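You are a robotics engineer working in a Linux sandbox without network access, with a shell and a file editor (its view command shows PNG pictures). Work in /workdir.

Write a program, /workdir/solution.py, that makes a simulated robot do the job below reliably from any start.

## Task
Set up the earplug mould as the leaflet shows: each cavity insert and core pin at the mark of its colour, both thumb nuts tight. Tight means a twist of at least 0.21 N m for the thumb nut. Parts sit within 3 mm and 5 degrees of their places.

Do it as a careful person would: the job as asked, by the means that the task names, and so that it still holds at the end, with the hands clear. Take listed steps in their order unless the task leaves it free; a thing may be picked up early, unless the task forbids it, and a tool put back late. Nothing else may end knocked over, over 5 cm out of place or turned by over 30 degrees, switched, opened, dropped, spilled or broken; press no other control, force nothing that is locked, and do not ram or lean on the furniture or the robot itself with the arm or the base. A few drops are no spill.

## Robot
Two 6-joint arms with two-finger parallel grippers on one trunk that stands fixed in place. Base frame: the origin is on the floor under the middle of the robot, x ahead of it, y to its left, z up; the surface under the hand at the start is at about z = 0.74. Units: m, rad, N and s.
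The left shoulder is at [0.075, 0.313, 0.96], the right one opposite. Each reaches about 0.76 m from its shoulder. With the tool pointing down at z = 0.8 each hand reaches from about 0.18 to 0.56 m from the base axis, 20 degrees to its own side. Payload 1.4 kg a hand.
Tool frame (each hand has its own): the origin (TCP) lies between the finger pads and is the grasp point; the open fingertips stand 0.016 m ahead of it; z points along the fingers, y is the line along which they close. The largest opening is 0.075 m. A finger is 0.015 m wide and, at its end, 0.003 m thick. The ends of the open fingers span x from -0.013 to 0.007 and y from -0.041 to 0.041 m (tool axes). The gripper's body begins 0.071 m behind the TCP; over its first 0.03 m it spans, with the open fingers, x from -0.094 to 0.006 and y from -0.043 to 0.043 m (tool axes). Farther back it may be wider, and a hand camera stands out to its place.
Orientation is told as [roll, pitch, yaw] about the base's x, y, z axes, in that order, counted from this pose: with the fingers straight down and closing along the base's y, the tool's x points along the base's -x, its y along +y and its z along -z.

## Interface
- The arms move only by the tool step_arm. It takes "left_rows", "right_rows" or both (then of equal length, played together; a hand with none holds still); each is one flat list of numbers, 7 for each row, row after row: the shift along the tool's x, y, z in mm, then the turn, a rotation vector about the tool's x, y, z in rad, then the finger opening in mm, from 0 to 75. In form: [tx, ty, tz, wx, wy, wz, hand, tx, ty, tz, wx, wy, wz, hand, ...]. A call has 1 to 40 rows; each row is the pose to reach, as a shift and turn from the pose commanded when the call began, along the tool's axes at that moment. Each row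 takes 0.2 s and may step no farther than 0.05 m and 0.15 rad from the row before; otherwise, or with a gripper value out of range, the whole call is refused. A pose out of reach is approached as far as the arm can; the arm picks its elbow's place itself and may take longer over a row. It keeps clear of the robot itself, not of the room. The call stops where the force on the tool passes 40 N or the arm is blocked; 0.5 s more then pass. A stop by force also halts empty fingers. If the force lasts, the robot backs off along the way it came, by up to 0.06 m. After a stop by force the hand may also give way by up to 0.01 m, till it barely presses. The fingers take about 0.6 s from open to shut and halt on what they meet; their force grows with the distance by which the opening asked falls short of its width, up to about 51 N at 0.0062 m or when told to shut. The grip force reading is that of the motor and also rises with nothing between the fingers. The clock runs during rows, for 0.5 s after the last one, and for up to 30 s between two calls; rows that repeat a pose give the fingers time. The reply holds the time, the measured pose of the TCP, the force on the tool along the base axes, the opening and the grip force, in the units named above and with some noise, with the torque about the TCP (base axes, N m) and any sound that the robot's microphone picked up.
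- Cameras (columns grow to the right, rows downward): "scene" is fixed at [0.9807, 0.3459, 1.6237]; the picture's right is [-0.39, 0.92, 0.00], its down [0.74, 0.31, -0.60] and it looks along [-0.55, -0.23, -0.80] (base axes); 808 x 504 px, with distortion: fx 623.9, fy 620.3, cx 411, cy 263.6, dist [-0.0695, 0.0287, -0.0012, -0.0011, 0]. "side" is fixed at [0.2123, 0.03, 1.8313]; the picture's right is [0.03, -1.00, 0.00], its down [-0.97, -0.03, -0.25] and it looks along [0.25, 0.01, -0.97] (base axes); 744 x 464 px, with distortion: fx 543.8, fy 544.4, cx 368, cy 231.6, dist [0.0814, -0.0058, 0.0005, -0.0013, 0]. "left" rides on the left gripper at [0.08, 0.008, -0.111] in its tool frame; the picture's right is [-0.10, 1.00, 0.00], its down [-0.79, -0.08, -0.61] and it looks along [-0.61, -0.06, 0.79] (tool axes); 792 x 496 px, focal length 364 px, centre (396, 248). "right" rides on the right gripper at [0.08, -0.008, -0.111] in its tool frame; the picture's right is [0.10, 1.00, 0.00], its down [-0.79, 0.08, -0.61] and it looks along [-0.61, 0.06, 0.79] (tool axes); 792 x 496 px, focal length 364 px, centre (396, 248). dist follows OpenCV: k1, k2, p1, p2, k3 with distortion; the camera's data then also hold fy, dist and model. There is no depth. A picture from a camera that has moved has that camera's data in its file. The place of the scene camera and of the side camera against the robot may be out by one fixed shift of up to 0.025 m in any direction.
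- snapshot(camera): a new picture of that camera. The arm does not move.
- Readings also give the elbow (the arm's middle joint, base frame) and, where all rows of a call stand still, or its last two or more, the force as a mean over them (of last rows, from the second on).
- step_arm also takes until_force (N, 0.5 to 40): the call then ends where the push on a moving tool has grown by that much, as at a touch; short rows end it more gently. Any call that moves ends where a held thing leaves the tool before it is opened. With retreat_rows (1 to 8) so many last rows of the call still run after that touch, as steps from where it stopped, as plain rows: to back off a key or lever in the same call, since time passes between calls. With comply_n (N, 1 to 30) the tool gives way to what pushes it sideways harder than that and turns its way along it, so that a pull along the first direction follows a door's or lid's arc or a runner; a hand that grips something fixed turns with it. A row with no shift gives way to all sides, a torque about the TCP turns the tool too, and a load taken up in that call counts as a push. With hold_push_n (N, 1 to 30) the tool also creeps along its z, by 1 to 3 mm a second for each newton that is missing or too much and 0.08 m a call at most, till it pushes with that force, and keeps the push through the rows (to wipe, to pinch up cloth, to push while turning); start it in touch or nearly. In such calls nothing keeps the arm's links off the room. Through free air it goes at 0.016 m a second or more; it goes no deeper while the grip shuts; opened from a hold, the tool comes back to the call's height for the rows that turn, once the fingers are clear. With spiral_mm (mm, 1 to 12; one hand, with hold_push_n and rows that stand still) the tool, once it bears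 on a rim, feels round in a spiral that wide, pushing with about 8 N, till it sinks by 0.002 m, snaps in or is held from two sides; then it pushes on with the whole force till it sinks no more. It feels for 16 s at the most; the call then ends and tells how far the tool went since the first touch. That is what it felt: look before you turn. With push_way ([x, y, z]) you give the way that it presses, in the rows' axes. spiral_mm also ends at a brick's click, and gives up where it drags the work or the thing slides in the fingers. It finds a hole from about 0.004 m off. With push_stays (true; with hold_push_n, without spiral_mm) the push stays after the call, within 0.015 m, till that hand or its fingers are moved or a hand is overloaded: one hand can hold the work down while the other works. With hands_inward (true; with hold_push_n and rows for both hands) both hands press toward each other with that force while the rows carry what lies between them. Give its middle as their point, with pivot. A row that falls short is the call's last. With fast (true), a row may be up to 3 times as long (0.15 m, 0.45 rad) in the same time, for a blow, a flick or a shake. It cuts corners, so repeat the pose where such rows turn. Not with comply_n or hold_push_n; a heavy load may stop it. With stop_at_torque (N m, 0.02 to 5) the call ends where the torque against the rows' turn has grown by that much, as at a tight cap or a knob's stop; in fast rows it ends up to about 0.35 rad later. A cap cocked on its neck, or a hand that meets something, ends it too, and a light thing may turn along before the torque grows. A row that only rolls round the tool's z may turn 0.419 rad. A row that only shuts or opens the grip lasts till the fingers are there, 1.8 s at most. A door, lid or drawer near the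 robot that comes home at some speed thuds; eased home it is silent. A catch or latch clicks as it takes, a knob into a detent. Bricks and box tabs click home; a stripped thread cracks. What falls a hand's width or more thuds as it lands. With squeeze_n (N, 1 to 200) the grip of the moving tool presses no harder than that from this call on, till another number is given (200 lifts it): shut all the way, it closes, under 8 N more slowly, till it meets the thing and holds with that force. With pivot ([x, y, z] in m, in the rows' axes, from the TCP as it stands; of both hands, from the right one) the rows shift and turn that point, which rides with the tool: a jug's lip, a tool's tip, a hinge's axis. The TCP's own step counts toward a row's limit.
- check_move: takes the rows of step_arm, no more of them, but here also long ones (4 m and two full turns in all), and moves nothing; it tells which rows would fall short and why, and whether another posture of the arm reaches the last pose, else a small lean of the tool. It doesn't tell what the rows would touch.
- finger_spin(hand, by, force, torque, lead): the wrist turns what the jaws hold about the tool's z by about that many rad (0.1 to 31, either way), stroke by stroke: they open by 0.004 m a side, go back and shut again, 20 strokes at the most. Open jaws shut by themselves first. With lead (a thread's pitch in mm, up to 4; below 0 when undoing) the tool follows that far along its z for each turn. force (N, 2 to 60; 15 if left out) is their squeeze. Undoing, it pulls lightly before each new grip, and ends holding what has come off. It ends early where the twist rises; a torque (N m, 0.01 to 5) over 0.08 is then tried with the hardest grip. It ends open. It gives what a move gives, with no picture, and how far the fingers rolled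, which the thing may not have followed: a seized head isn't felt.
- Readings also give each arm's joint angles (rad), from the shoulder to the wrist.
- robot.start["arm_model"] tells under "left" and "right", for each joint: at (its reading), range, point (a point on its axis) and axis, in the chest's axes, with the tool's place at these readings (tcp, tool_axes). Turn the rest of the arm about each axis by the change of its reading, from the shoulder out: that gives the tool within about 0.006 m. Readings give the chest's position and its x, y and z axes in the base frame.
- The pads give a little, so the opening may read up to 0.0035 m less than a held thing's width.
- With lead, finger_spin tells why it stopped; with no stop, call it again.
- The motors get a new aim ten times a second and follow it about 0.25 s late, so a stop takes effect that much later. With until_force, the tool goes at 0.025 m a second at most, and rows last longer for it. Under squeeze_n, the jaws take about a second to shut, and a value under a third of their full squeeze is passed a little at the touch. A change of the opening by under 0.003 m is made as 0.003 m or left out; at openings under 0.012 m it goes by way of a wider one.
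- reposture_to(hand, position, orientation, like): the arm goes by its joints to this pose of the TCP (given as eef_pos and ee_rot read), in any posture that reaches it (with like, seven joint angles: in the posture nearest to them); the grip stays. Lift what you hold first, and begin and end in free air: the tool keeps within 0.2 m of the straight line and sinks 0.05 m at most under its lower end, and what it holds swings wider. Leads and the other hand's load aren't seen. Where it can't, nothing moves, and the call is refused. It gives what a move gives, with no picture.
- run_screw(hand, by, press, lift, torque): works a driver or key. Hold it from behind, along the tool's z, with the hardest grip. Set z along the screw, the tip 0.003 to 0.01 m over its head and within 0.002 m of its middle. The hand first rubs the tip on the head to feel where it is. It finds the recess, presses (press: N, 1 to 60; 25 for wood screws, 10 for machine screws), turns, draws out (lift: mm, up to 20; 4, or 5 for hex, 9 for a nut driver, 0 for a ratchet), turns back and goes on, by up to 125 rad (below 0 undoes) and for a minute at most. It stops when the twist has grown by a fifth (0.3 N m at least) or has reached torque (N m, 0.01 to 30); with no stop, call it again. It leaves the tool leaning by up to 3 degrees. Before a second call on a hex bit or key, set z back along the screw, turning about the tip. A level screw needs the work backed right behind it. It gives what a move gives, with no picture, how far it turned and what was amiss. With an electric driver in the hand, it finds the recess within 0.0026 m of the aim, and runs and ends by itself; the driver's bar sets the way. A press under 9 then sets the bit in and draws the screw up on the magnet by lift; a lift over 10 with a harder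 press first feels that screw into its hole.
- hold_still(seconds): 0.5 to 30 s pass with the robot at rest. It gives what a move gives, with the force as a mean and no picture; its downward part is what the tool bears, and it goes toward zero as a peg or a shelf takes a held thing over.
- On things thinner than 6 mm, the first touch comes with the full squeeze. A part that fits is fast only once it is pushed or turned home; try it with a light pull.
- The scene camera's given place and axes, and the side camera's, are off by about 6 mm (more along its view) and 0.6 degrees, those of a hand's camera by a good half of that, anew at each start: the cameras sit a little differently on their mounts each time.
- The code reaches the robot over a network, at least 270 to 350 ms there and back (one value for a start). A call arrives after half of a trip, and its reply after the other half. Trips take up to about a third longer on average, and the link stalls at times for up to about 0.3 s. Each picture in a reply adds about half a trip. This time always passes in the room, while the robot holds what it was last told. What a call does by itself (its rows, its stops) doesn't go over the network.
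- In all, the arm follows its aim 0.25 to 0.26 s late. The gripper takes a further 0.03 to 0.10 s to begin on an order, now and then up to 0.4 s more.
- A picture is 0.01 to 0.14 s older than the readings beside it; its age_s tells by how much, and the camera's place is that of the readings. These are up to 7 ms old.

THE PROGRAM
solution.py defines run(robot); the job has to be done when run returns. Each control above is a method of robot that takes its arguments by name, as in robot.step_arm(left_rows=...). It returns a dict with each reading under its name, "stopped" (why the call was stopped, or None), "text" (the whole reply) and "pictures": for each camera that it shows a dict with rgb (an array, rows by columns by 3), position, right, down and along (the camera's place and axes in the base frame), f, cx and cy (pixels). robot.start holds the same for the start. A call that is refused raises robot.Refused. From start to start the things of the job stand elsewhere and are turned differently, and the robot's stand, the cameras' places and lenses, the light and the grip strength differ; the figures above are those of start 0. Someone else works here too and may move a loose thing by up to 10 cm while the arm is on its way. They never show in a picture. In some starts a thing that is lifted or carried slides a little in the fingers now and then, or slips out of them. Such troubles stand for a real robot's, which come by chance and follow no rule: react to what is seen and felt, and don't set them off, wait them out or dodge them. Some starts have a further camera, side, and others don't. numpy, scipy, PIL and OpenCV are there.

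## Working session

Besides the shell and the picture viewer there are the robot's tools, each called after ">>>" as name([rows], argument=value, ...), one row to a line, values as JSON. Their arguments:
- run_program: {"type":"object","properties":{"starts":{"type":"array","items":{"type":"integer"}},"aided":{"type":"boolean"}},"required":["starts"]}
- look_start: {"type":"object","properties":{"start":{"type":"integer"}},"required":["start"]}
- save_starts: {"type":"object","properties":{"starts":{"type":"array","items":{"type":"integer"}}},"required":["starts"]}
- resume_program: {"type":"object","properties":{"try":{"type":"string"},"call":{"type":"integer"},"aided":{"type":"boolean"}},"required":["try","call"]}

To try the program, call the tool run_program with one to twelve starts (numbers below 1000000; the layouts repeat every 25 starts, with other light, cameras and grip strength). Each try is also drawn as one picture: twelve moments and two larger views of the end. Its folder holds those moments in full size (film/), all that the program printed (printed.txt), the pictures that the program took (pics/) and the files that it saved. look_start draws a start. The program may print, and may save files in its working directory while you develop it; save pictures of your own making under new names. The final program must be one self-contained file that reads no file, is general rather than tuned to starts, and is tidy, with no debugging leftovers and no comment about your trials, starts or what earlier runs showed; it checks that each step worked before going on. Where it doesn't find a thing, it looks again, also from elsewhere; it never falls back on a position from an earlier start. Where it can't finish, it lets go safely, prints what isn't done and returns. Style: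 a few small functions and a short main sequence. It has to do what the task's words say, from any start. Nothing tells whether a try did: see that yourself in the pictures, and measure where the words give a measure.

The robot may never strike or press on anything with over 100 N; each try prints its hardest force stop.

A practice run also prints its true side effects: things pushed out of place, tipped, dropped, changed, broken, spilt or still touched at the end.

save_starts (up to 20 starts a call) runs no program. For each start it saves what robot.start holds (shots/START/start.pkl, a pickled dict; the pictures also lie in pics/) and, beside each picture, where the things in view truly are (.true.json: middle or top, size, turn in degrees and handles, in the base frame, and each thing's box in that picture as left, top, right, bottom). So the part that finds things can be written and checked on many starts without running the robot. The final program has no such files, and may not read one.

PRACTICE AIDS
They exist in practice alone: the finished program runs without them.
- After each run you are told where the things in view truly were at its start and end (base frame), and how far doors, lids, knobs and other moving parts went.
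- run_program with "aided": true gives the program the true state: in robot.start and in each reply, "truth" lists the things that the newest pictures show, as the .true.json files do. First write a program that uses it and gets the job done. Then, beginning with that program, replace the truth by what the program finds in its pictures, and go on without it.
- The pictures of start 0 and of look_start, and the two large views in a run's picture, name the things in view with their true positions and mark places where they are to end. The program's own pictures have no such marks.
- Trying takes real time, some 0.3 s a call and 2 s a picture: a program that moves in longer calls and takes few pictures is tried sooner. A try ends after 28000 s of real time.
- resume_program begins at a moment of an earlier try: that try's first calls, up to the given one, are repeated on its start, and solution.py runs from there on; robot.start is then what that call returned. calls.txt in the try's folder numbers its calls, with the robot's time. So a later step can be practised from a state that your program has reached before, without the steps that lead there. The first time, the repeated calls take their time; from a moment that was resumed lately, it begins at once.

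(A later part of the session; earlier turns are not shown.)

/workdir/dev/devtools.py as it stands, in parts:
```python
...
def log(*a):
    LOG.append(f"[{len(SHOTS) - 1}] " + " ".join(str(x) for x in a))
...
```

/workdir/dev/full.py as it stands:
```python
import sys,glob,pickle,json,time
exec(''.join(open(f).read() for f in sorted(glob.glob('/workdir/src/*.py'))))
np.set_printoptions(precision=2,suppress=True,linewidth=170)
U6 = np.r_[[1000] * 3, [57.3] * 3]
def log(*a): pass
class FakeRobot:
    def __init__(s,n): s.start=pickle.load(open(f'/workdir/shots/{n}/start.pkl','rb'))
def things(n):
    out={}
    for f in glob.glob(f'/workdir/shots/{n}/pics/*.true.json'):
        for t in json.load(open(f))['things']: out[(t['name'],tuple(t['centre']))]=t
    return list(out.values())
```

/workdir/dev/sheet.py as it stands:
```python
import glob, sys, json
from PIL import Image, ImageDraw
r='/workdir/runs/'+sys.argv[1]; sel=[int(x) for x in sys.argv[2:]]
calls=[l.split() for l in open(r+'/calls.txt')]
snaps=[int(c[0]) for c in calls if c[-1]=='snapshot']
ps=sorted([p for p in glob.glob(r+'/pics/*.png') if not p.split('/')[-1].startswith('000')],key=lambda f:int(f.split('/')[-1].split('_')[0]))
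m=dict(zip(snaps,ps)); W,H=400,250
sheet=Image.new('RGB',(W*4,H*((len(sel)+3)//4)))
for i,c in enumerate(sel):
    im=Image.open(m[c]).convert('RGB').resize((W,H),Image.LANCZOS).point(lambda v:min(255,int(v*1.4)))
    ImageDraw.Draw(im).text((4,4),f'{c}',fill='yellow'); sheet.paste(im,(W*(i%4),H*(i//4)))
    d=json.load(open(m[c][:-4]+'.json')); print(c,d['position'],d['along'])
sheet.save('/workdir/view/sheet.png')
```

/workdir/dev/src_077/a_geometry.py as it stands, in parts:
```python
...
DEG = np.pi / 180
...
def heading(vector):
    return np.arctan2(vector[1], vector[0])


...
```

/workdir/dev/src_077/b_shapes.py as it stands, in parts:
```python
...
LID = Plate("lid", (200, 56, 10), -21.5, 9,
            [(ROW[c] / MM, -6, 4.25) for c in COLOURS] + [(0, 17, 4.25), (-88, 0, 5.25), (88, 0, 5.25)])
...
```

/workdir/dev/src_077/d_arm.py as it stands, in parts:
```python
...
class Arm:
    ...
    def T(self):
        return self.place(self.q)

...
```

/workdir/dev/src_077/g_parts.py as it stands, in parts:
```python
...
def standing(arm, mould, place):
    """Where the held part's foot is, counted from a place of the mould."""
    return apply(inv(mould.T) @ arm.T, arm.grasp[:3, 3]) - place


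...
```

View /workdir/runs/079_start748/film.png

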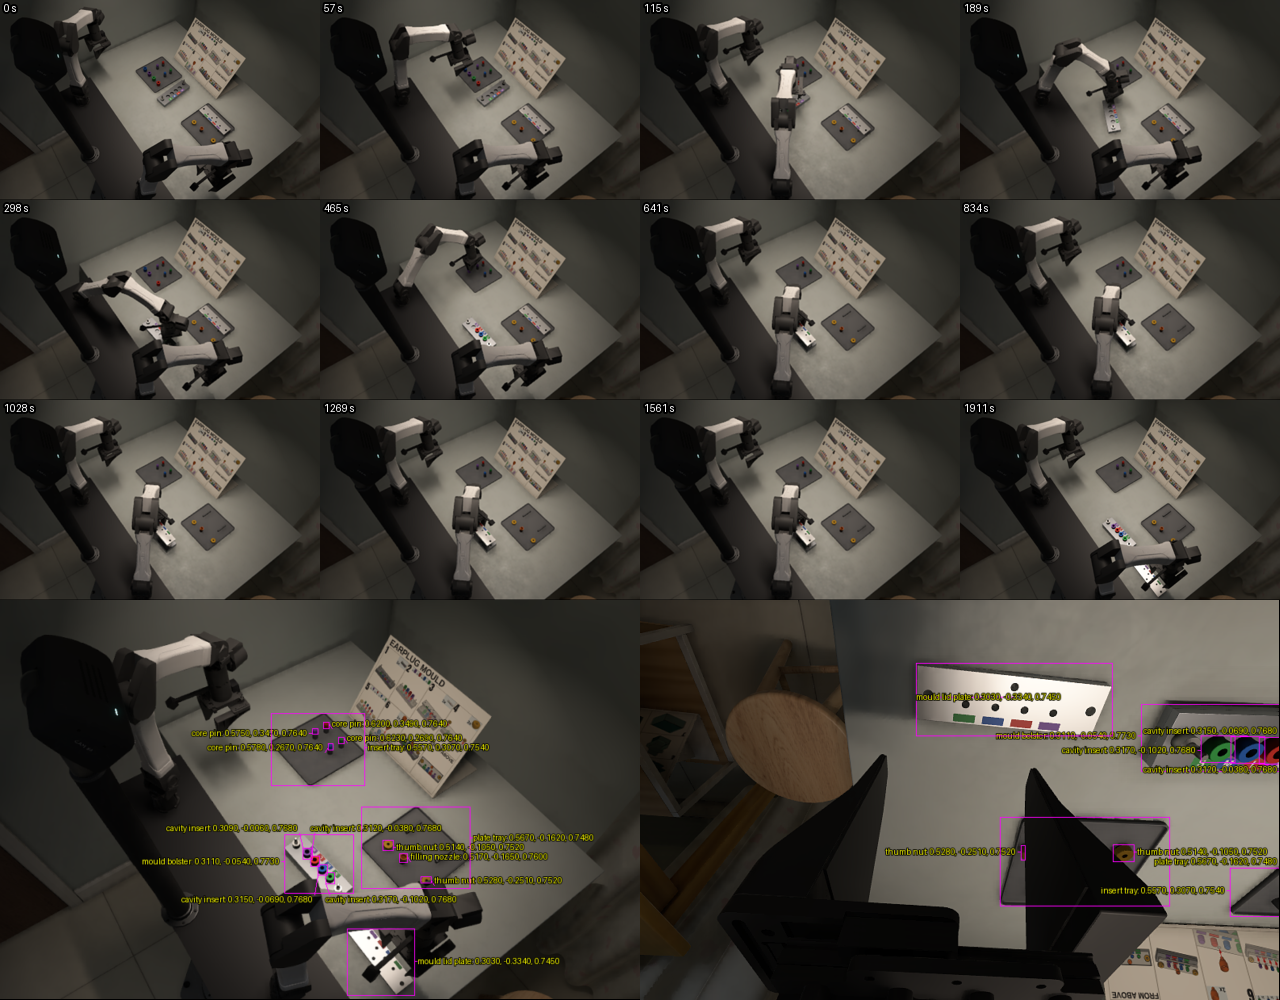

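```bash
cd /workdir; python3 dev/sheet.py 079_start748 251 253 255 257 263 265 268 270 289 310 327 $(awk '$1>330 && $4=="snapshot"{print $1}' runs/079_start748/calls.txt | head -5)
```

```text
251 [0.2299, -0.1473, 0.9803] [0.4883, 0.6014, -0.6323]
253 [0.2773, -0.2794, 1.0644] [0.6958, 0.1985, -0.6902]
255 [0.5783, -0.1092, 0.9067] [0.2051, -0.4492, -0.8696]
257 [0.5862, -0.0995, 0.9041] [0.2127, -0.456, -0.8642]
263 [0.585, -0.1006, 0.8906] [0.21, -0.4512, -0.8673]
265 [0.5865, -0.1011, 0.9365] [0.2302, -0.4478, -0.864]
268 [0.2596, -0.11, 0.9656] [-0.166, 0.5135, -0.8419]
270 [0.2876, -0.1101, 0.9452] [-0.1678, 0.5096, -0.8438]
289 [0.2868, -0.111, 0.944] [-0.183, 0.5123, -0.8392]
310 [0.2866, -0.1106, 0.9451] [-0.1787, 0.5163, -0.8376]
327 [0.2865, -0.111, 0.9449] [-0.1804, 0.5163, -0.8372]
355 [0.2603, -0.1127, 0.9677] [-0.1914, 0.5107, -0.8382]
357 [0.2882, -0.112, 0.9445] [-0.1711, 0.5111, -0.8424]
375 [0.2856, -0.11, 0.9448] [-0.178, 0.5154, -0.8383]
396 [0.2869, -0.1107, 0.9451] [-0.1783, 0.5194, -0.8358]
414 [0.2859, -0.1111, 0.9458] [-0.1772, 0.5205, -0.8353]
```

View /workdir/view/sheet.png

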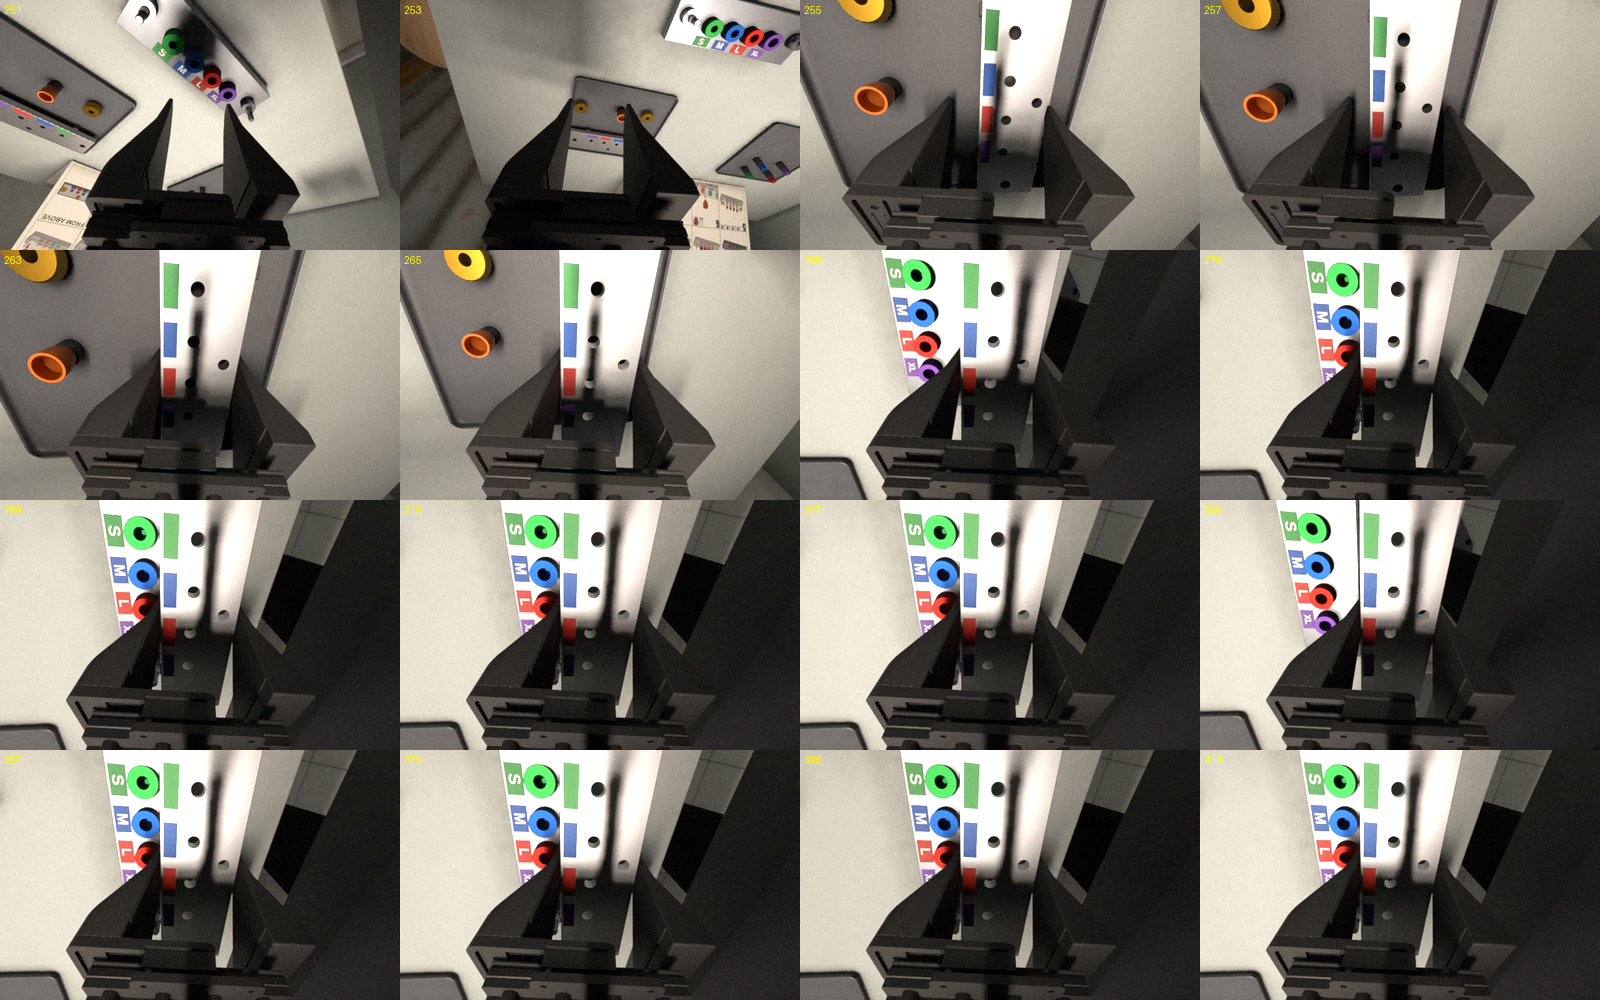

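```bash
cd /workdir; cat exp/full.py; echo ------; cat exp/upto.py; echo ------; cat exp/nutblock.py; echo -----; cat dev/build.sh; echo ----
```

```text
_persist = persist
def persist(step, arms):
    robot = arms[0].robot
    if hasattr(step, 'func'):
        log("STEP", step.func.__name__, step.args[2].part.name if len(step.args) > 2 else '', 'call', robot._n - 1)
        checkpoint(robot, 'c%d' % (robot._n - 1), arms, step.args[1], quiet=True)
    return _persist(step, arms)
_run = run
def run(robot):
    try: _run(robot)
    finally: save()
------
_steps = steps
def steps(arms, mould):
    return list(_steps(arms, mould))[:9]
_screw = screw_down
def screw_down(arm, mould, seat, height):
    log("SCREW", height, 'call', arm.robot._n - 1, 'lag', arm.lag * 1000)
    checkpoint(arm.robot, 's%d' % (arm.robot._n - 1), ARMS, mould, quiet=True)
    return _screw(arm, mould, seat, height)
ARMS = []
_ainit = Arm.__init__
def ainit(self, *a):
    _ainit(self, *a); ARMS.append(self)
Arm.__init__ = ainit
------
_line_up = line_up
COUNT = [0]
def line_up(arm, nut):
    COUNT[0] += 1
    if COUNT[0] <= 2:
        nut = nut + on_nut(arm, nut, STROKE)[:3, 1] * 0.021
    return _line_up(arm, nut)
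def run(robot):
    try:
        arms, mould = restore(robot, '/workdir/runs/073_start621/s323.pkl')
        work = list(steps(arms, mould))
        work[8][1].args[2].tries = 1
        for name, step in work[8:10]:
            print(name, persist(step, arms))
    finally: save()
-----
#!/bin/bash
# build.sh [experiment.py]
cd /workdir
cat src/*.py > solution.py
if [ -n "$1" ]; then cat dev/devtools.py "$1" >> solution.py; fi
python3 -c "import ast;ast.parse(open('/workdir/solution.py').read())"
----
```

```bash
cd /workdir; cat src/b_shapes.py; cat /tmp/s621.py
```

```text
# ---------------------------------------------------------------- shapes of the things

TABLE = 0.74
COLOURS = ("green", "blue", "red", "purple")
HUES = {"red": (-16, 10), "orange": (10, 29), "brass": (29, 66), "green": (100, 160),
        "blue": (200, 242), "purple": (250, 300)}
ROW = dict(zip(COLOURS, np.array([-48, -16, 16, 48]) * MM))


def line(a, b, count):
    """Edge points as rows of place and direction; the inside lies to their left."""
    a, b = np.array(a, float), np.array(b, float)
    t = np.linspace(0, 1, count + 2)[1:-1, None]
    return np.c_[(a + t * (b - a)) * MM, np.tile(unit(b - a), (count, 1))]


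def rectangle(x, y, width, depth, counts, z=0.0):
    corners = [(x + i * width / 2, y + j * depth / 2, z) for i, j in ((-1, -1), (1, -1), (1, 1), (-1, 1))]
    return np.vstack([line(corners[i], corners[(i + 1) % 4], counts[i % 2]) for i in range(4)])


def circle(x, y, radius, count, z=0.0):
    a = np.arange(count) * 2 * np.pi / count
    return np.c_[np.c_[x + radius * np.cos(a), y + radius * np.sin(a), z + 0 * a] * MM, -np.sin(a), np.cos(a), 0 * a]


def turned(profile, x=0.0, y=0.0, count=48):
    """Points on a round body, from its (height, radius) profile."""
    return np.vstack([circle(x, y, radius, count, z)[:, :3] for z, radius in profile])


def box(low, high):
    return np.array(list(itertools.product(*zip(low, high)))) * MM


class Part:
    """A part's shape: body holds points on its hull, and tints holds points inside each of its colours."""

    def lowest(self, T):
        return apply(T, self.body)[:, 2].min()

    def sunk(self, depth):
        return self


class Plate(Part):
    """A flat part with four colour marks; its origin is the middle of its top face."""

    def __init__(self, name, size, mark_y, mark_depth, holes):
        self.name, self.width, self.middle, self.posts = name, size[1] * MM, np.zeros(3), []
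        self.body = box((-size[0] / 2, -size[1] / 2, -size[2]), (size[0] / 2, size[1] / 2, 0))
        self.marks = {c: np.array([ROW[c], mark_y * MM, 0]) for c in COLOURS}
        self.tints = {c: turned([(0, 2)], *self.marks[c][:2] / MM, 6) for c in COLOURS}
        self.groups = [(c, rectangle(ROW[c] / MM, mark_y, 24, mark_depth, (8, 5), 0.25)) for c in COLOURS]
        self.groups += [("hole", circle(x, y, r, 24 if r > 8 else 14)) for x, y, r in holes]
        self.groups += [("rim", rectangle(0, 0, size[0], size[1], (24, 8)))]

    def bearing(self, x, y, top, radius, rings=()):
        """This plate with an upright cylinder on it, whose top shows rings of these radii."""
        plate = copy.copy(self)
        plate.posts = self.posts + [np.array([x, y, top, radius]) * MM]
        plate.groups = self.groups + [("edge", circle(x, y, r, 24 if r > 8 else 14, top)) for r in rings]
        return plate

    def edges(self, eye):
        """The edges that no post hides from eye, with their kinds."""
        edges = np.vstack([points for _, points in self.groups])
        kinds = np.array([kind for kind, points in self.groups for _ in points])
        for *centre, top, radius in self.posts:
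            rise = top - edges[:, 2:3]
            run = (eye[:2] - edges[:, :2]) * rise / np.maximum(eye[2] - edges[:, 2:3], MM)
            share = np.sum((centre - edges[:, :2]) * run, axis=1) / (np.sum(run ** 2, axis=1) + 1e-12)
            nearest = edges[:, :2] + run * np.clip(share, 0, 1)[:, None]
            free = (rise[:, 0] < 0.5 * MM) | (norm(nearest - centre, axis=1) > radius + MM)
            edges, kinds = edges[free], kinds[free]
        return edges, kinds


TIP = 0.016
STUDS = [np.array([x, 4, 0]) * MM for x in (-88, 88)]
LID_SEAT = np.array([0, 4, 26]) * MM
BOLSTER = Plate("bolster", (210, 68, 26), -25, 14, [(ROW[c] / MM, -2, 12.25) for c in COLOURS])
LID = Plate("lid", (200, 56, 10), -21.5, 9,
            [(ROW[c] / MM, -6, 4.25) for c in COLOURS] + [(0, 17, 4.25), (-88, 0, 5.25), (88, 0, 5.25)])
SEATED_LID = LID
for stud_x in (-88, 88):
    BOLSTER = BOLSTER.bearing(stud_x, 4, 40.2, 5, [3.1]).bearing(stud_x, 4, 16.1, 10.2, [10.2])
    SEATED_LID = SEATED_LID.bearing(stud_x, 0, 14.2, 4, [3.1])

# A finger in tool axes, with y counted outward from its pad: its outline and its bulk.
FINGER_OUTLINE = [((-22.5, 0, -5), (-5.2, 0, 15.6), 14), ((-5.2, 0, 15.6), (3.5, 0, 15.7), 8),
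                  ((5, 3.6, 16), (8, 6.1, -12), 16)]
FINGER_BULK = [np.array([(-5, 0, 16), (4, 0, 16), (5, 3.6, 16), (8, 6.1, -12), (8, 0, -12), (-28, 0, -12)]) * MM,
               np.array([(8, 6.1, -12), (8, 0, -12), (-28, 0, -12), (-60, 0, -60), (13, 0, -60), (13, 32, -60)]) * MM]


class Round(Part):
    """A round part; its origin is the middle of its foot and its z runs up its axis.

    In mm: profile lists (height, radius) from the foot up, and from the height tint on it is coloured;
    bores lists (height, radius) of the holes in its ends, and pinch is the height at which the fingers take it.
    A part that cannot stand by itself comes in a holder that is sleeve deep.
    """

    def __init__(self, name, colour, profile, pinch, bores=(), tint=0.0, sleeve=0.0):
        self.name, self.colour, self.profile = name, colour, np.array(profile, float)
        self.height, self.width = profile[-1][0] * MM, 2 * self.profile[:, 1].max() * MM
        self.pinch, self.sleeve, self.tint, self.floor = Z * pinch * MM, sleeve * MM, (tint - 0.1) * MM, -1
        self.body = turned(profile, count=16)
        self.patch = turned([(z, r) for z, r in profile if z >= tint])
        self.tints = {colour: turned([(profile[-1][0], 0.88 * profile[-1][1])], count=16)}
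        self.top_rings = [r for z, r in (profile[-1], *bores) if z]
        slopes = np.arctan2(*np.diff(self.profile, axis=0).T)
        rings = [*self.profile[np.r_[True, np.abs(np.diff(slopes)) > 0.7, True]], *bores]
        self.rings = np.vstack([circle(0, 0, r, int(12 + 2 * r), z) for z, r in rings])

    @property
    def middle(self):
        return self.patch.mean(axis=0)

    def sunk(self, depth):
        """This part with its foot out of sight in a hole."""
        part = copy.copy(self)
        part.floor, part.patch = depth, np.maximum(self.patch, [-1, -1, depth])
        return part

    def loose(self, T):
        """This part as it shows when it waits at pose T."""
        return self.sunk(self.sleeve) if self.sleeve and T[2, 2] > 0.9 else self

    def edges(self, eye):
        """The rings and flanks that can be seen from eye, with their kinds."""
        edges = [self.rings]
        for (z0, r0), (z1, r1) in zip(self.profile, self.profile[1:]):
            if z1 - z0 > 3:
                reach = (r0 + (r1 - r0) / (z1 - z0) * (eye[2] / MM - z0)) * MM / norm(eye[:2])
                for side in (-1, 1) * int(abs(reach) < 1):
                    out = level(heading(eye) + side * np.arccos(reach))
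                    edges.append(line(out * r0 + Z * z0, out * r1 + Z * z1, int((z1 - z0) / 2)))
        edges = np.vstack(edges)
        rays = edges[:, None, :3] / MM + unit(eye - edges[:, None, :3]) * np.geomspace(0.6, 45, 25)[:, None]
        radius = np.interp(rays[..., 2], *self.profile.T, left=0, right=0)
        free = np.all(norm(rays[..., :2], axis=2) > radius - 0.05, axis=1) & (edges[:, 2] > self.floor)
        return edges[free], np.where(edges[free, 2] > self.tint, "edge", "rim")


INSERTS = {c: Round(c + " insert", c, [(0, 10), (2, 12), (27.3, 12), (28, 11.45)], pinch=21, bores=[(28, bore)])
           for c, bore in zip(COLOURS, (4.85, 5.45, 6.1, 6.7))}
PIN = [(0, 1), (2.2, 2.15), (13, 2.15), (13, 3.95), (22, 3.95), (22, 8), (34, 8), (36, 6.8)]
PINS = {c: Round(c + " pin", c, PIN, pinch=30.5, tint=22, sleeve=21.5) for c in COLOURS}
NUT = Round("thumb nut", "brass", [(0, 9), (5.7, 9), (5.7, 13.65), (16, 13.3)], pinch=11.5,
            bores=[(0, 4.95), (16, 4.45)])
NOZZLE = Round("nozzle", "orange", [(0, 2.85), (1.6, 3.8), (8.8, 3.8), (8.8, 6.8), (16.8, 9.9), (29, 10)],
               pinch=22, sleeve=9.5)


def leaning(*tilts):
    """The stances of a round part that leans by these angles, to any side."""
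    return [rot(yaw * DEG * Z) @ rot(tilt * DEG * Y) for tilt in tilts for yaw in range(0, 360, 30)]


# The ways in which a round part may rest, in groups: the stances, how many of them to try, and a credit.
STANCES = [([rot(np.pi * Y)], 2, 0.0), (leaning(163), 3, -0.05), ([np.eye(3)] + leaning(17, 52, 72, 90), 10, 0.0)]
exec(open('/workdir/dev/lib.py').read())
from PIL import Image
r='/workdir/runs/071_start621'
calls=[l.split() for l in open(r+'/calls.txt')]
snaps=[int(c[0]) for c in calls if c[-1]=='snapshot']
ps=sorted([p for p in glob.glob(r+'/pics/*.png') if not p.split('/')[-1].startswith('000')],key=lambda f:int(f.split('/')[-1].split('_')[0]))
m=dict(zip(snaps,ps))
MOUNT=pose(Rotation.from_matrix(np.array([[0.1,1,0],[-0.79,0.08,-0.61],[-0.61,0.06,0.79]]).T).as_matrix(),(0.08,-0.008,-0.111))
def load(c,gap):
    f=m[c]; d=json.load(open(f[:-4]+'.json')); d['rgb']=np.array(Image.open(f).convert('RGB')); p=Picture(d,campose(d))
    tool=campose(d)@inv(MOUNT); fit=fit_fingers(p,tool,gap)
    tool=fit.T if fit.share()>0.7 else tool
    p.hidden=p.covered([apply(tool,s) for s in finger_solids(gap)]); return p,tool
T0=pose(rot(97*DEG*Z),(0.284,-0.057,0.792)); ims=[]
col=np.vstack([NUT.body+STUDS[0]*X,NUT.body+STUDS[0]*X+Z*0.014])
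for c,gap in ((375,.0343),(377,.0433),(380,.0433),(404,.0433),(419,.0433),(446,.0433),(460,.052),(463,.0433)):
    p,tool=load(c,gap); best=None
    for dx,dy,dz in itertools.product((-12,-6,0,6,12),(-12,-6,0,6,12),(-6,0,6)):
        g=shifted(T0,np.array([dx,dy,dz])*MM); q=p.without([apply(g,col)])
        f=fit_edges(q,SEATED_LID,g,trusted(8*MM,3*DEG),(12,8,5,3,2,2))
        if best is None or f.agrees.sum()>best.agrees.sum(): best=f
    nut=apply(best.T,STUDS[0]*X+Z*0.012)
    print(c,'share',round(best.share(),2),best.agrees.sum(),'stud',nut*1000,'in tool',apply(inv(tool),nut)*1000,'tilt',rotvec(swing(Z,best.T[:3,2]))[:2]/DEG)
    ims.append(render(p,[best],(220,60,700,380),0.83))
tile(ims,4,'/workdir/view/sheet.png')
```

```bash
cd /workdir; cat dev/devtools.py; cat > exp/lidlog.py <<'EOF'
_steps = steps
def steps(arms, mould):
    return list(_steps(arms, mould))[:8]
def truth_of(arm, tag):
    r = arm.robot.snapshot(camera="scene")
    for t in r.get("truth", []):
        n = str(t.get("name", ""))
        if "lid" in n or "bolster" in n:
            log("   TRUTH", tag, str(t)[:420])
_seek = seek
def seek(arm, mould, mouth):
    ok = _seek(arm, mould, mouth)
    if arm.held is LID:
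        held = arm.T @ arm.grasp
        log("   SEEK", ok, standing(arm, mould, mouth) * 1000, 'lid', held[:3, 3] * 1000, heading(held[:3, 0]) / DEG, held[:3, 2], 'mould', mould.T[:3, 3] * 1000, heading(mould.T[:3, 0]) / DEG, mould.T[:3, 2])
        truth_of(arm, "seek")
    return ok
_lay = lay_lid
N = [0]
def lay_lid(arm, mould, seat):
    N[0] += 1
    if N[0] > 2:
        raise SystemExit
    log("LAY call", arm.robot._n - 1)
    return _lay(arm, mould, seat)
EOF
cat exp/full.py exp/lidlog.py > /tmp/e.py; sed -i 's/        raise SystemExit/        raise Mishap("enough")/' /tmp/e.py; dev/build.sh /tmp/e.py
```

```text
# ---- development only
import pickle, time
np.set_printoptions(precision=2, suppress=True, linewidth=170)
U6 = np.r_[[1000] * 3, [57.3] * 3]
SHOTS, MOVES, LOG = [], [], []
def log(*a):
    LOG.append(f"[{len(SHOTS) - 1}] " + " ".join(str(x) for x in a))
_look = Arm.look
def look_logged(self):
    p = _look(self)
    p.info = dict(side=self.side, T=self.T, camera=p.camera, opening=self.opening, time=self.reply["time"], q=self.q, n=len(SHOTS),
                  call=self.robot._n - 1, grasp=self.grasp, held=getattr(self.held, 'name', None), mould=None if not MOULD else (MOULD[0].T, MOULD[0].plate.__dict__, MOULD[0].trust))
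    SHOTS.append(p.info)
    return p
Arm.look = look_logged
MOULD = []
_minit = Mould.__init__
def minit(self):
    _minit(self); MOULD[:] = [self]
Mould.__init__ = minit
_follow = Arm.follow
def follow_logged(self, path, force=(0, 0, 0), free=True, **k):
    before, lag = self.q.copy(), self.lag.copy()
    aims, way = self.aims(path, force)
    _follow(self, path, force, free, **k)
    MOVES.append(dict(side=self.side, before=before, path=np.array(path), aim=aims[-1], way=way, q=self.q.copy(), free=free, force=force, lag=lag,
                      motor=np.array(self.reply[self.side + "_joint angles"])[JOINTS], levers=self.levers(self.q), held=getattr(self.held, 'name', None)))
Arm.follow = follow_logged
def save():
    pickle.dump(SHOTS, open('shots.pkl', 'wb')); pickle.dump(MOVES, open('moves.pkl', 'wb')); open('log.txt', 'w').write("\n".join(LOG) + "\n")
def checkpoint(robot, name, arms, mould, quiet=False):
    state = dict(arms=[{k: getattr(v, 'name', v) if k in ('held',) else v for k, v in a.__dict__.items() if k not in ('robot', 'watched')} for a in arms],
                 mould={k: v.__dict__ if k == 'plate' else [(p.name, x) for p, x in v] if k == 'fitted' else v for k, v in mould.__dict__.items()})
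    pickle.dump(state, open(name + '.pkl', 'wb'))
    if not quiet: print('CHECKPOINT', name, 'call', robot._n - 1)
def restore(robot, path):
    st = pickle.load(open(path, 'rb')); named = {p.name: p for p in [*INSERTS.values(), *PINS.values(), NUT, NOZZLE, LID, BOLSTER]}
    arms = []
    for d in st['arms']:
        a = Arm.__new__(Arm); a.__dict__.update(d); a.robot, a.watched, a.held = robot, None, named.get(d['held']); arms.append(a)
    for a in arms: a.__dict__.setdefault('stray', np.zeros(3))
    m = Mould(); m.__dict__.update(st['mould']); m.fitted = [(named[p], x) for p, x in m.fitted]; m.plate = Plate.__new__(Plate); m.plate.__dict__.update(st['mould']['plate'])
    return arms, m
```

>>> run_program(starts=[748,773,798,823], aided=true)

```text
start 748: the program ran to its end; ended at 655 s after 316 calls; force stops 0; side effects: none; picture: runs/080_start748/film.png
truly, at the start (base frame, m): mould bolster middle [0.54, 0.124, 0.773], turned 7.0 degrees; cavity insert middle [0.502, 0.281, 0.758], turned -88.0 degrees; core pin middle [0.623, 0.269, 0.764], turned -88.0 degrees; cavity insert middle [0.499, 0.377, 0.758], turned -88.0 degrees; core pin middle [0.578, 0.267, 0.764], turned -88.0 degrees; cavity insert middle [0.504, 0.233, 0.758], turned -88.0 degrees; core pin middle [0.62, 0.349, 0.764], turned -88.0 degrees; cavity insert middle [0.501, 0.329, 0.758], turned -88.0 degrees; core pin middle [0.575, 0.347, 0.764], turned -88.0 degrees; mould lid plate middle [0.617, -0.159, 0.761], turned -87.0 degrees; filling nozzle middle [0.517, -0.165, 0.76], turned -87.0 degrees; thumb nut middle [0.514, -0.105, 0.752], turned -87.0 degrees; thumb nut middle [0.528, -0.251, 0.752], turned -15.0 degrees; insert tray middle [0.557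, 0.307, 0.754], turned -88.0 degrees; plate tray middle [0.567, -0.162, 0.748], turned -87.0 degrees
truly, at the end (base frame, m): mould bolster middle [0.305, -0.054, 0.773], turned 98.0 degrees; cavity insert middle [0.313, -0.101, 0.768], turned 166.0 degrees; core pin middle [0.623, 0.269, 0.764], turned -88.0 degrees; cavity insert middle [0.309, -0.069, 0.768], turned 154.0 degrees; core pin middle [0.578, 0.267, 0.764], turned -88.0 degrees; cavity insert middle [0.305, -0.038, 0.768], turned -134.0 degrees; core pin middle [0.62, 0.349, 0.764], turned -88.0 degrees; cavity insert middle [0.3, -0.006, 0.768], turned -175.0 degrees; core pin middle [0.575, 0.347, 0.764], turned -88.0 degrees; mould lid plate middle [0.301, -0.055, 0.787], turned 98.0 degrees; filling nozzle middle [0.517, -0.165, 0.76], turned -87.0 degrees; thumb nut middle [0.514, -0.105, 0.752], turned -87.0 degrees; thumb nut middle [0.528, -0.251, 0.752], turned -15.0 degrees; insert tray middle [0.557, 0.307, 0.754], turned -88.0 degrees; plate tray middle [0.567, -0.162, 0.748], turned -87.0 degrees
the mould is set up

start 773: the program ran to its end; ended at 592 s after 284 calls; force stops 0; side effects: none; picture: runs/080_start773/film.png
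truly, at the start (base frame, m): mould bolster middle [0.54, 0.124, 0.773], turned 7.0 degrees; cavity insert middle [0.502, 0.281, 0.758], turned -88.0 degrees; core pin middle [0.623, 0.269, 0.764], turned -88.0 degrees; cavity insert middle [0.499, 0.377, 0.758], turned -88.0 degrees; core pin middle [0.578, 0.267, 0.764], turned -88.0 degrees; cavity insert middle [0.504, 0.233, 0.758], turned -88.0 degrees; core pin middle [0.62, 0.349, 0.764], turned -88.0 degrees; cavity insert middle [0.501, 0.329, 0.758], turned -88.0 degrees; core pin middle [0.575, 0.347, 0.764], turned -88.0 degrees; mould lid plate middle [0.617, -0.159, 0.761], turned -87.0 degrees; filling nozzle middle [0.517, -0.165, 0.76], turned -87.0 degrees; thumb nut middle [0.514, -0.105, 0.752], turned -87.0 degrees; thumb nut middle [0.528, -0.251, 0.752], turned -15.0 degrees; plate tray middle [0.567, -0.162, 0.748], turned -87.0 degrees
truly, at the end (base frame, m): mould bolster middle [0.309, -0.053, 0.773], turned 95.0 degrees; cavity insert middle [0.316, -0.101, 0.768], turned -103.0 degrees; core pin middle [0.623, 0.269, 0.764], turned -88.0 degrees; cavity insert middle [0.313, -0.069, 0.768], turned -154.0 degrees; core pin middle [0.578, 0.267, 0.764], turned -88.0 degrees; cavity insert middle [0.31, -0.037, 0.768], turned -173.0 degrees; core pin middle [0.62, 0.349, 0.764], turned -88.0 degrees; cavity insert middle [0.307, -0.005, 0.768], turned -174.0 degrees; core pin middle [0.575, 0.347, 0.764], turned -88.0 degrees; mould lid plate middle [0.305, -0.054, 0.787], turned 95.0 degrees; filling nozzle middle [0.517, -0.165, 0.76], turned -87.0 degrees; thumb nut middle [0.514, -0.105, 0.752], turned -87.0 degrees; thumb nut middle [0.528, -0.251, 0.752], turned -15.0 degrees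; insert tray middle [0.557, 0.307, 0.754], turned -88.0 degrees; plate tray middle [0.567, -0.162, 0.748], turned -87.0 degrees
the mould is set up

start 798: the program ran to its end; ended at 615 s after 307 calls; force stops 0; side effects: none; picture: runs/080_start798/film.png
truly, at the start (base frame, m): mould bolster middle [0.54, 0.124, 0.773], turned 7.0 degrees; cavity insert middle [0.502, 0.281, 0.758], turned -88.0 degrees; core pin middle [0.623, 0.269, 0.764], turned -88.0 degrees; cavity insert middle [0.499, 0.377, 0.758], turned -88.0 degrees; core pin middle [0.578, 0.267, 0.764], turned -88.0 degrees; cavity insert middle [0.504, 0.233, 0.758], turned -88.0 degrees; core pin middle [0.62, 0.349, 0.764], turned -88.0 degrees; cavity insert middle [0.501, 0.329, 0.758], turned -88.0 degrees; core pin middle [0.575, 0.347, 0.764], turned -88.0 degrees; mould lid plate middle [0.617, -0.159, 0.761], turned -87.0 degrees; filling nozzle middle [0.517, -0.165, 0.76], turned -87.0 degrees; thumb nut middle [0.514, -0.105, 0.752], turned -87.0 degrees; thumb nut middle [0.528, -0.251, 0.752], turned -15.0 degrees; insert tray middle [0.557, 0.307, 0.754], turned -88.0 degrees; plate tray middle [0.567, -0.162, 0.748], turned -87.0 degrees
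truly, at the end (base frame, m): mould bolster middle [0.307, -0.057, 0.773], turned 96.0 degrees; cavity insert middle [0.314, -0.104, 0.768], turned -63.0 degrees; core pin middle [0.623, 0.269, 0.764], turned -88.0 degrees; cavity insert middle [0.311, -0.072, 0.768], turned -176.0 degrees; core pin middle [0.578, 0.267, 0.764], turned -88.0 degrees; cavity insert middle [0.308, -0.041, 0.768], turned -163.0 degrees; core pin middle [0.62, 0.349, 0.764], turned -88.0 degrees; cavity insert middle [0.304, -0.009, 0.768], turned 165.0 degrees; core pin middle [0.575, 0.347, 0.764], turned -88.0 degrees; mould lid plate middle [0.303, -0.058, 0.787], turned 96.0 degrees; filling nozzle middle [0.517, -0.165, 0.76], turned -87.0 degrees; thumb nut middle [0.514, -0.105, 0.752], turned -87.0 degrees; thumb nut middle [0.528, -0.251, 0.752], turned -15.0 degrees; insert tray middle [0.557, 0.307, 0.754], turned -88.0 degrees; plate tray middle [0.567, -0.162, 0.748], turned -87.0 degrees
the mould is set up

start 823: the program ran to its end; ended at 654 s after 316 calls; force stops 0; side effects: none; picture: runs/080_start823/film.png
truly, at the start (base frame, m): mould bolster middle [0.54, 0.124, 0.773], turned 7.0 degrees; cavity insert middle [0.502, 0.281, 0.758], turned -88.0 degrees; core pin middle [0.623, 0.269, 0.764], turned -88.0 degrees; cavity insert middle [0.499, 0.377, 0.758], turned -88.0 degrees; core pin middle [0.578, 0.267, 0.764], turned -88.0 degrees; cavity insert middle [0.504, 0.233, 0.758], turned -88.0 degrees; core pin middle [0.62, 0.349, 0.764], turned -88.0 degrees; cavity insert middle [0.501, 0.329, 0.758], turned -88.0 degrees; core pin middle [0.575, 0.347, 0.764], turned -88.0 degrees; mould lid plate middle [0.617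, -0.159, 0.761], turned -87.0 degrees; filling nozzle middle [0.517, -0.165, 0.76], turned -87.0 degrees; thumb nut middle [0.514, -0.105, 0.752], turned -87.0 degrees; thumb nut middle [0.528, -0.251, 0.752], turned -15.0 degrees; insert tray middle [0.557, 0.307, 0.754], turned -88.0 degrees
truly, at the end (base frame, m): mould bolster middle [0.304, -0.057, 0.773], turned 97.0 degrees; cavity insert middle [0.312, -0.105, 0.768], turned 136.0 degrees; core pin middle [0.623, 0.269, 0.764], turned -88.0 degrees; cavity insert middle [0.308, -0.073, 0.768], turned -165.0 degrees; core pin middle [0.578, 0.267, 0.764], turned -88.0 degrees; cavity insert middle [0.304, -0.041, 0.768], turned -173.0 degrees; core pin middle [0.62, 0.349, 0.764], turned -88.0 degrees; cavity insert middle [0.299, -0.009, 0.768], turned -175.0 degrees; core pin middle [0.575, 0.347, 0.764], turned -88.0 degrees; mould lid plate middle [0.3, -0.058, 0.787], turned 97.0 degrees; filling nozzle middle [0.517, -0.165, 0.76], turned -87.0 degrees; thumb nut middle [0.514, -0.105, 0.752], turned -87.0 degrees; thumb nut middle [0.528, -0.251, 0.752], turned -15.0 degrees; insert tray middle [0.557, 0.307, 0.754], turned -88.0 degrees; plate tray middle [0.567, -0.162, 0.748], turned -87.0 degrees
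trouble: a pose is out of reach
the mould is set up
```

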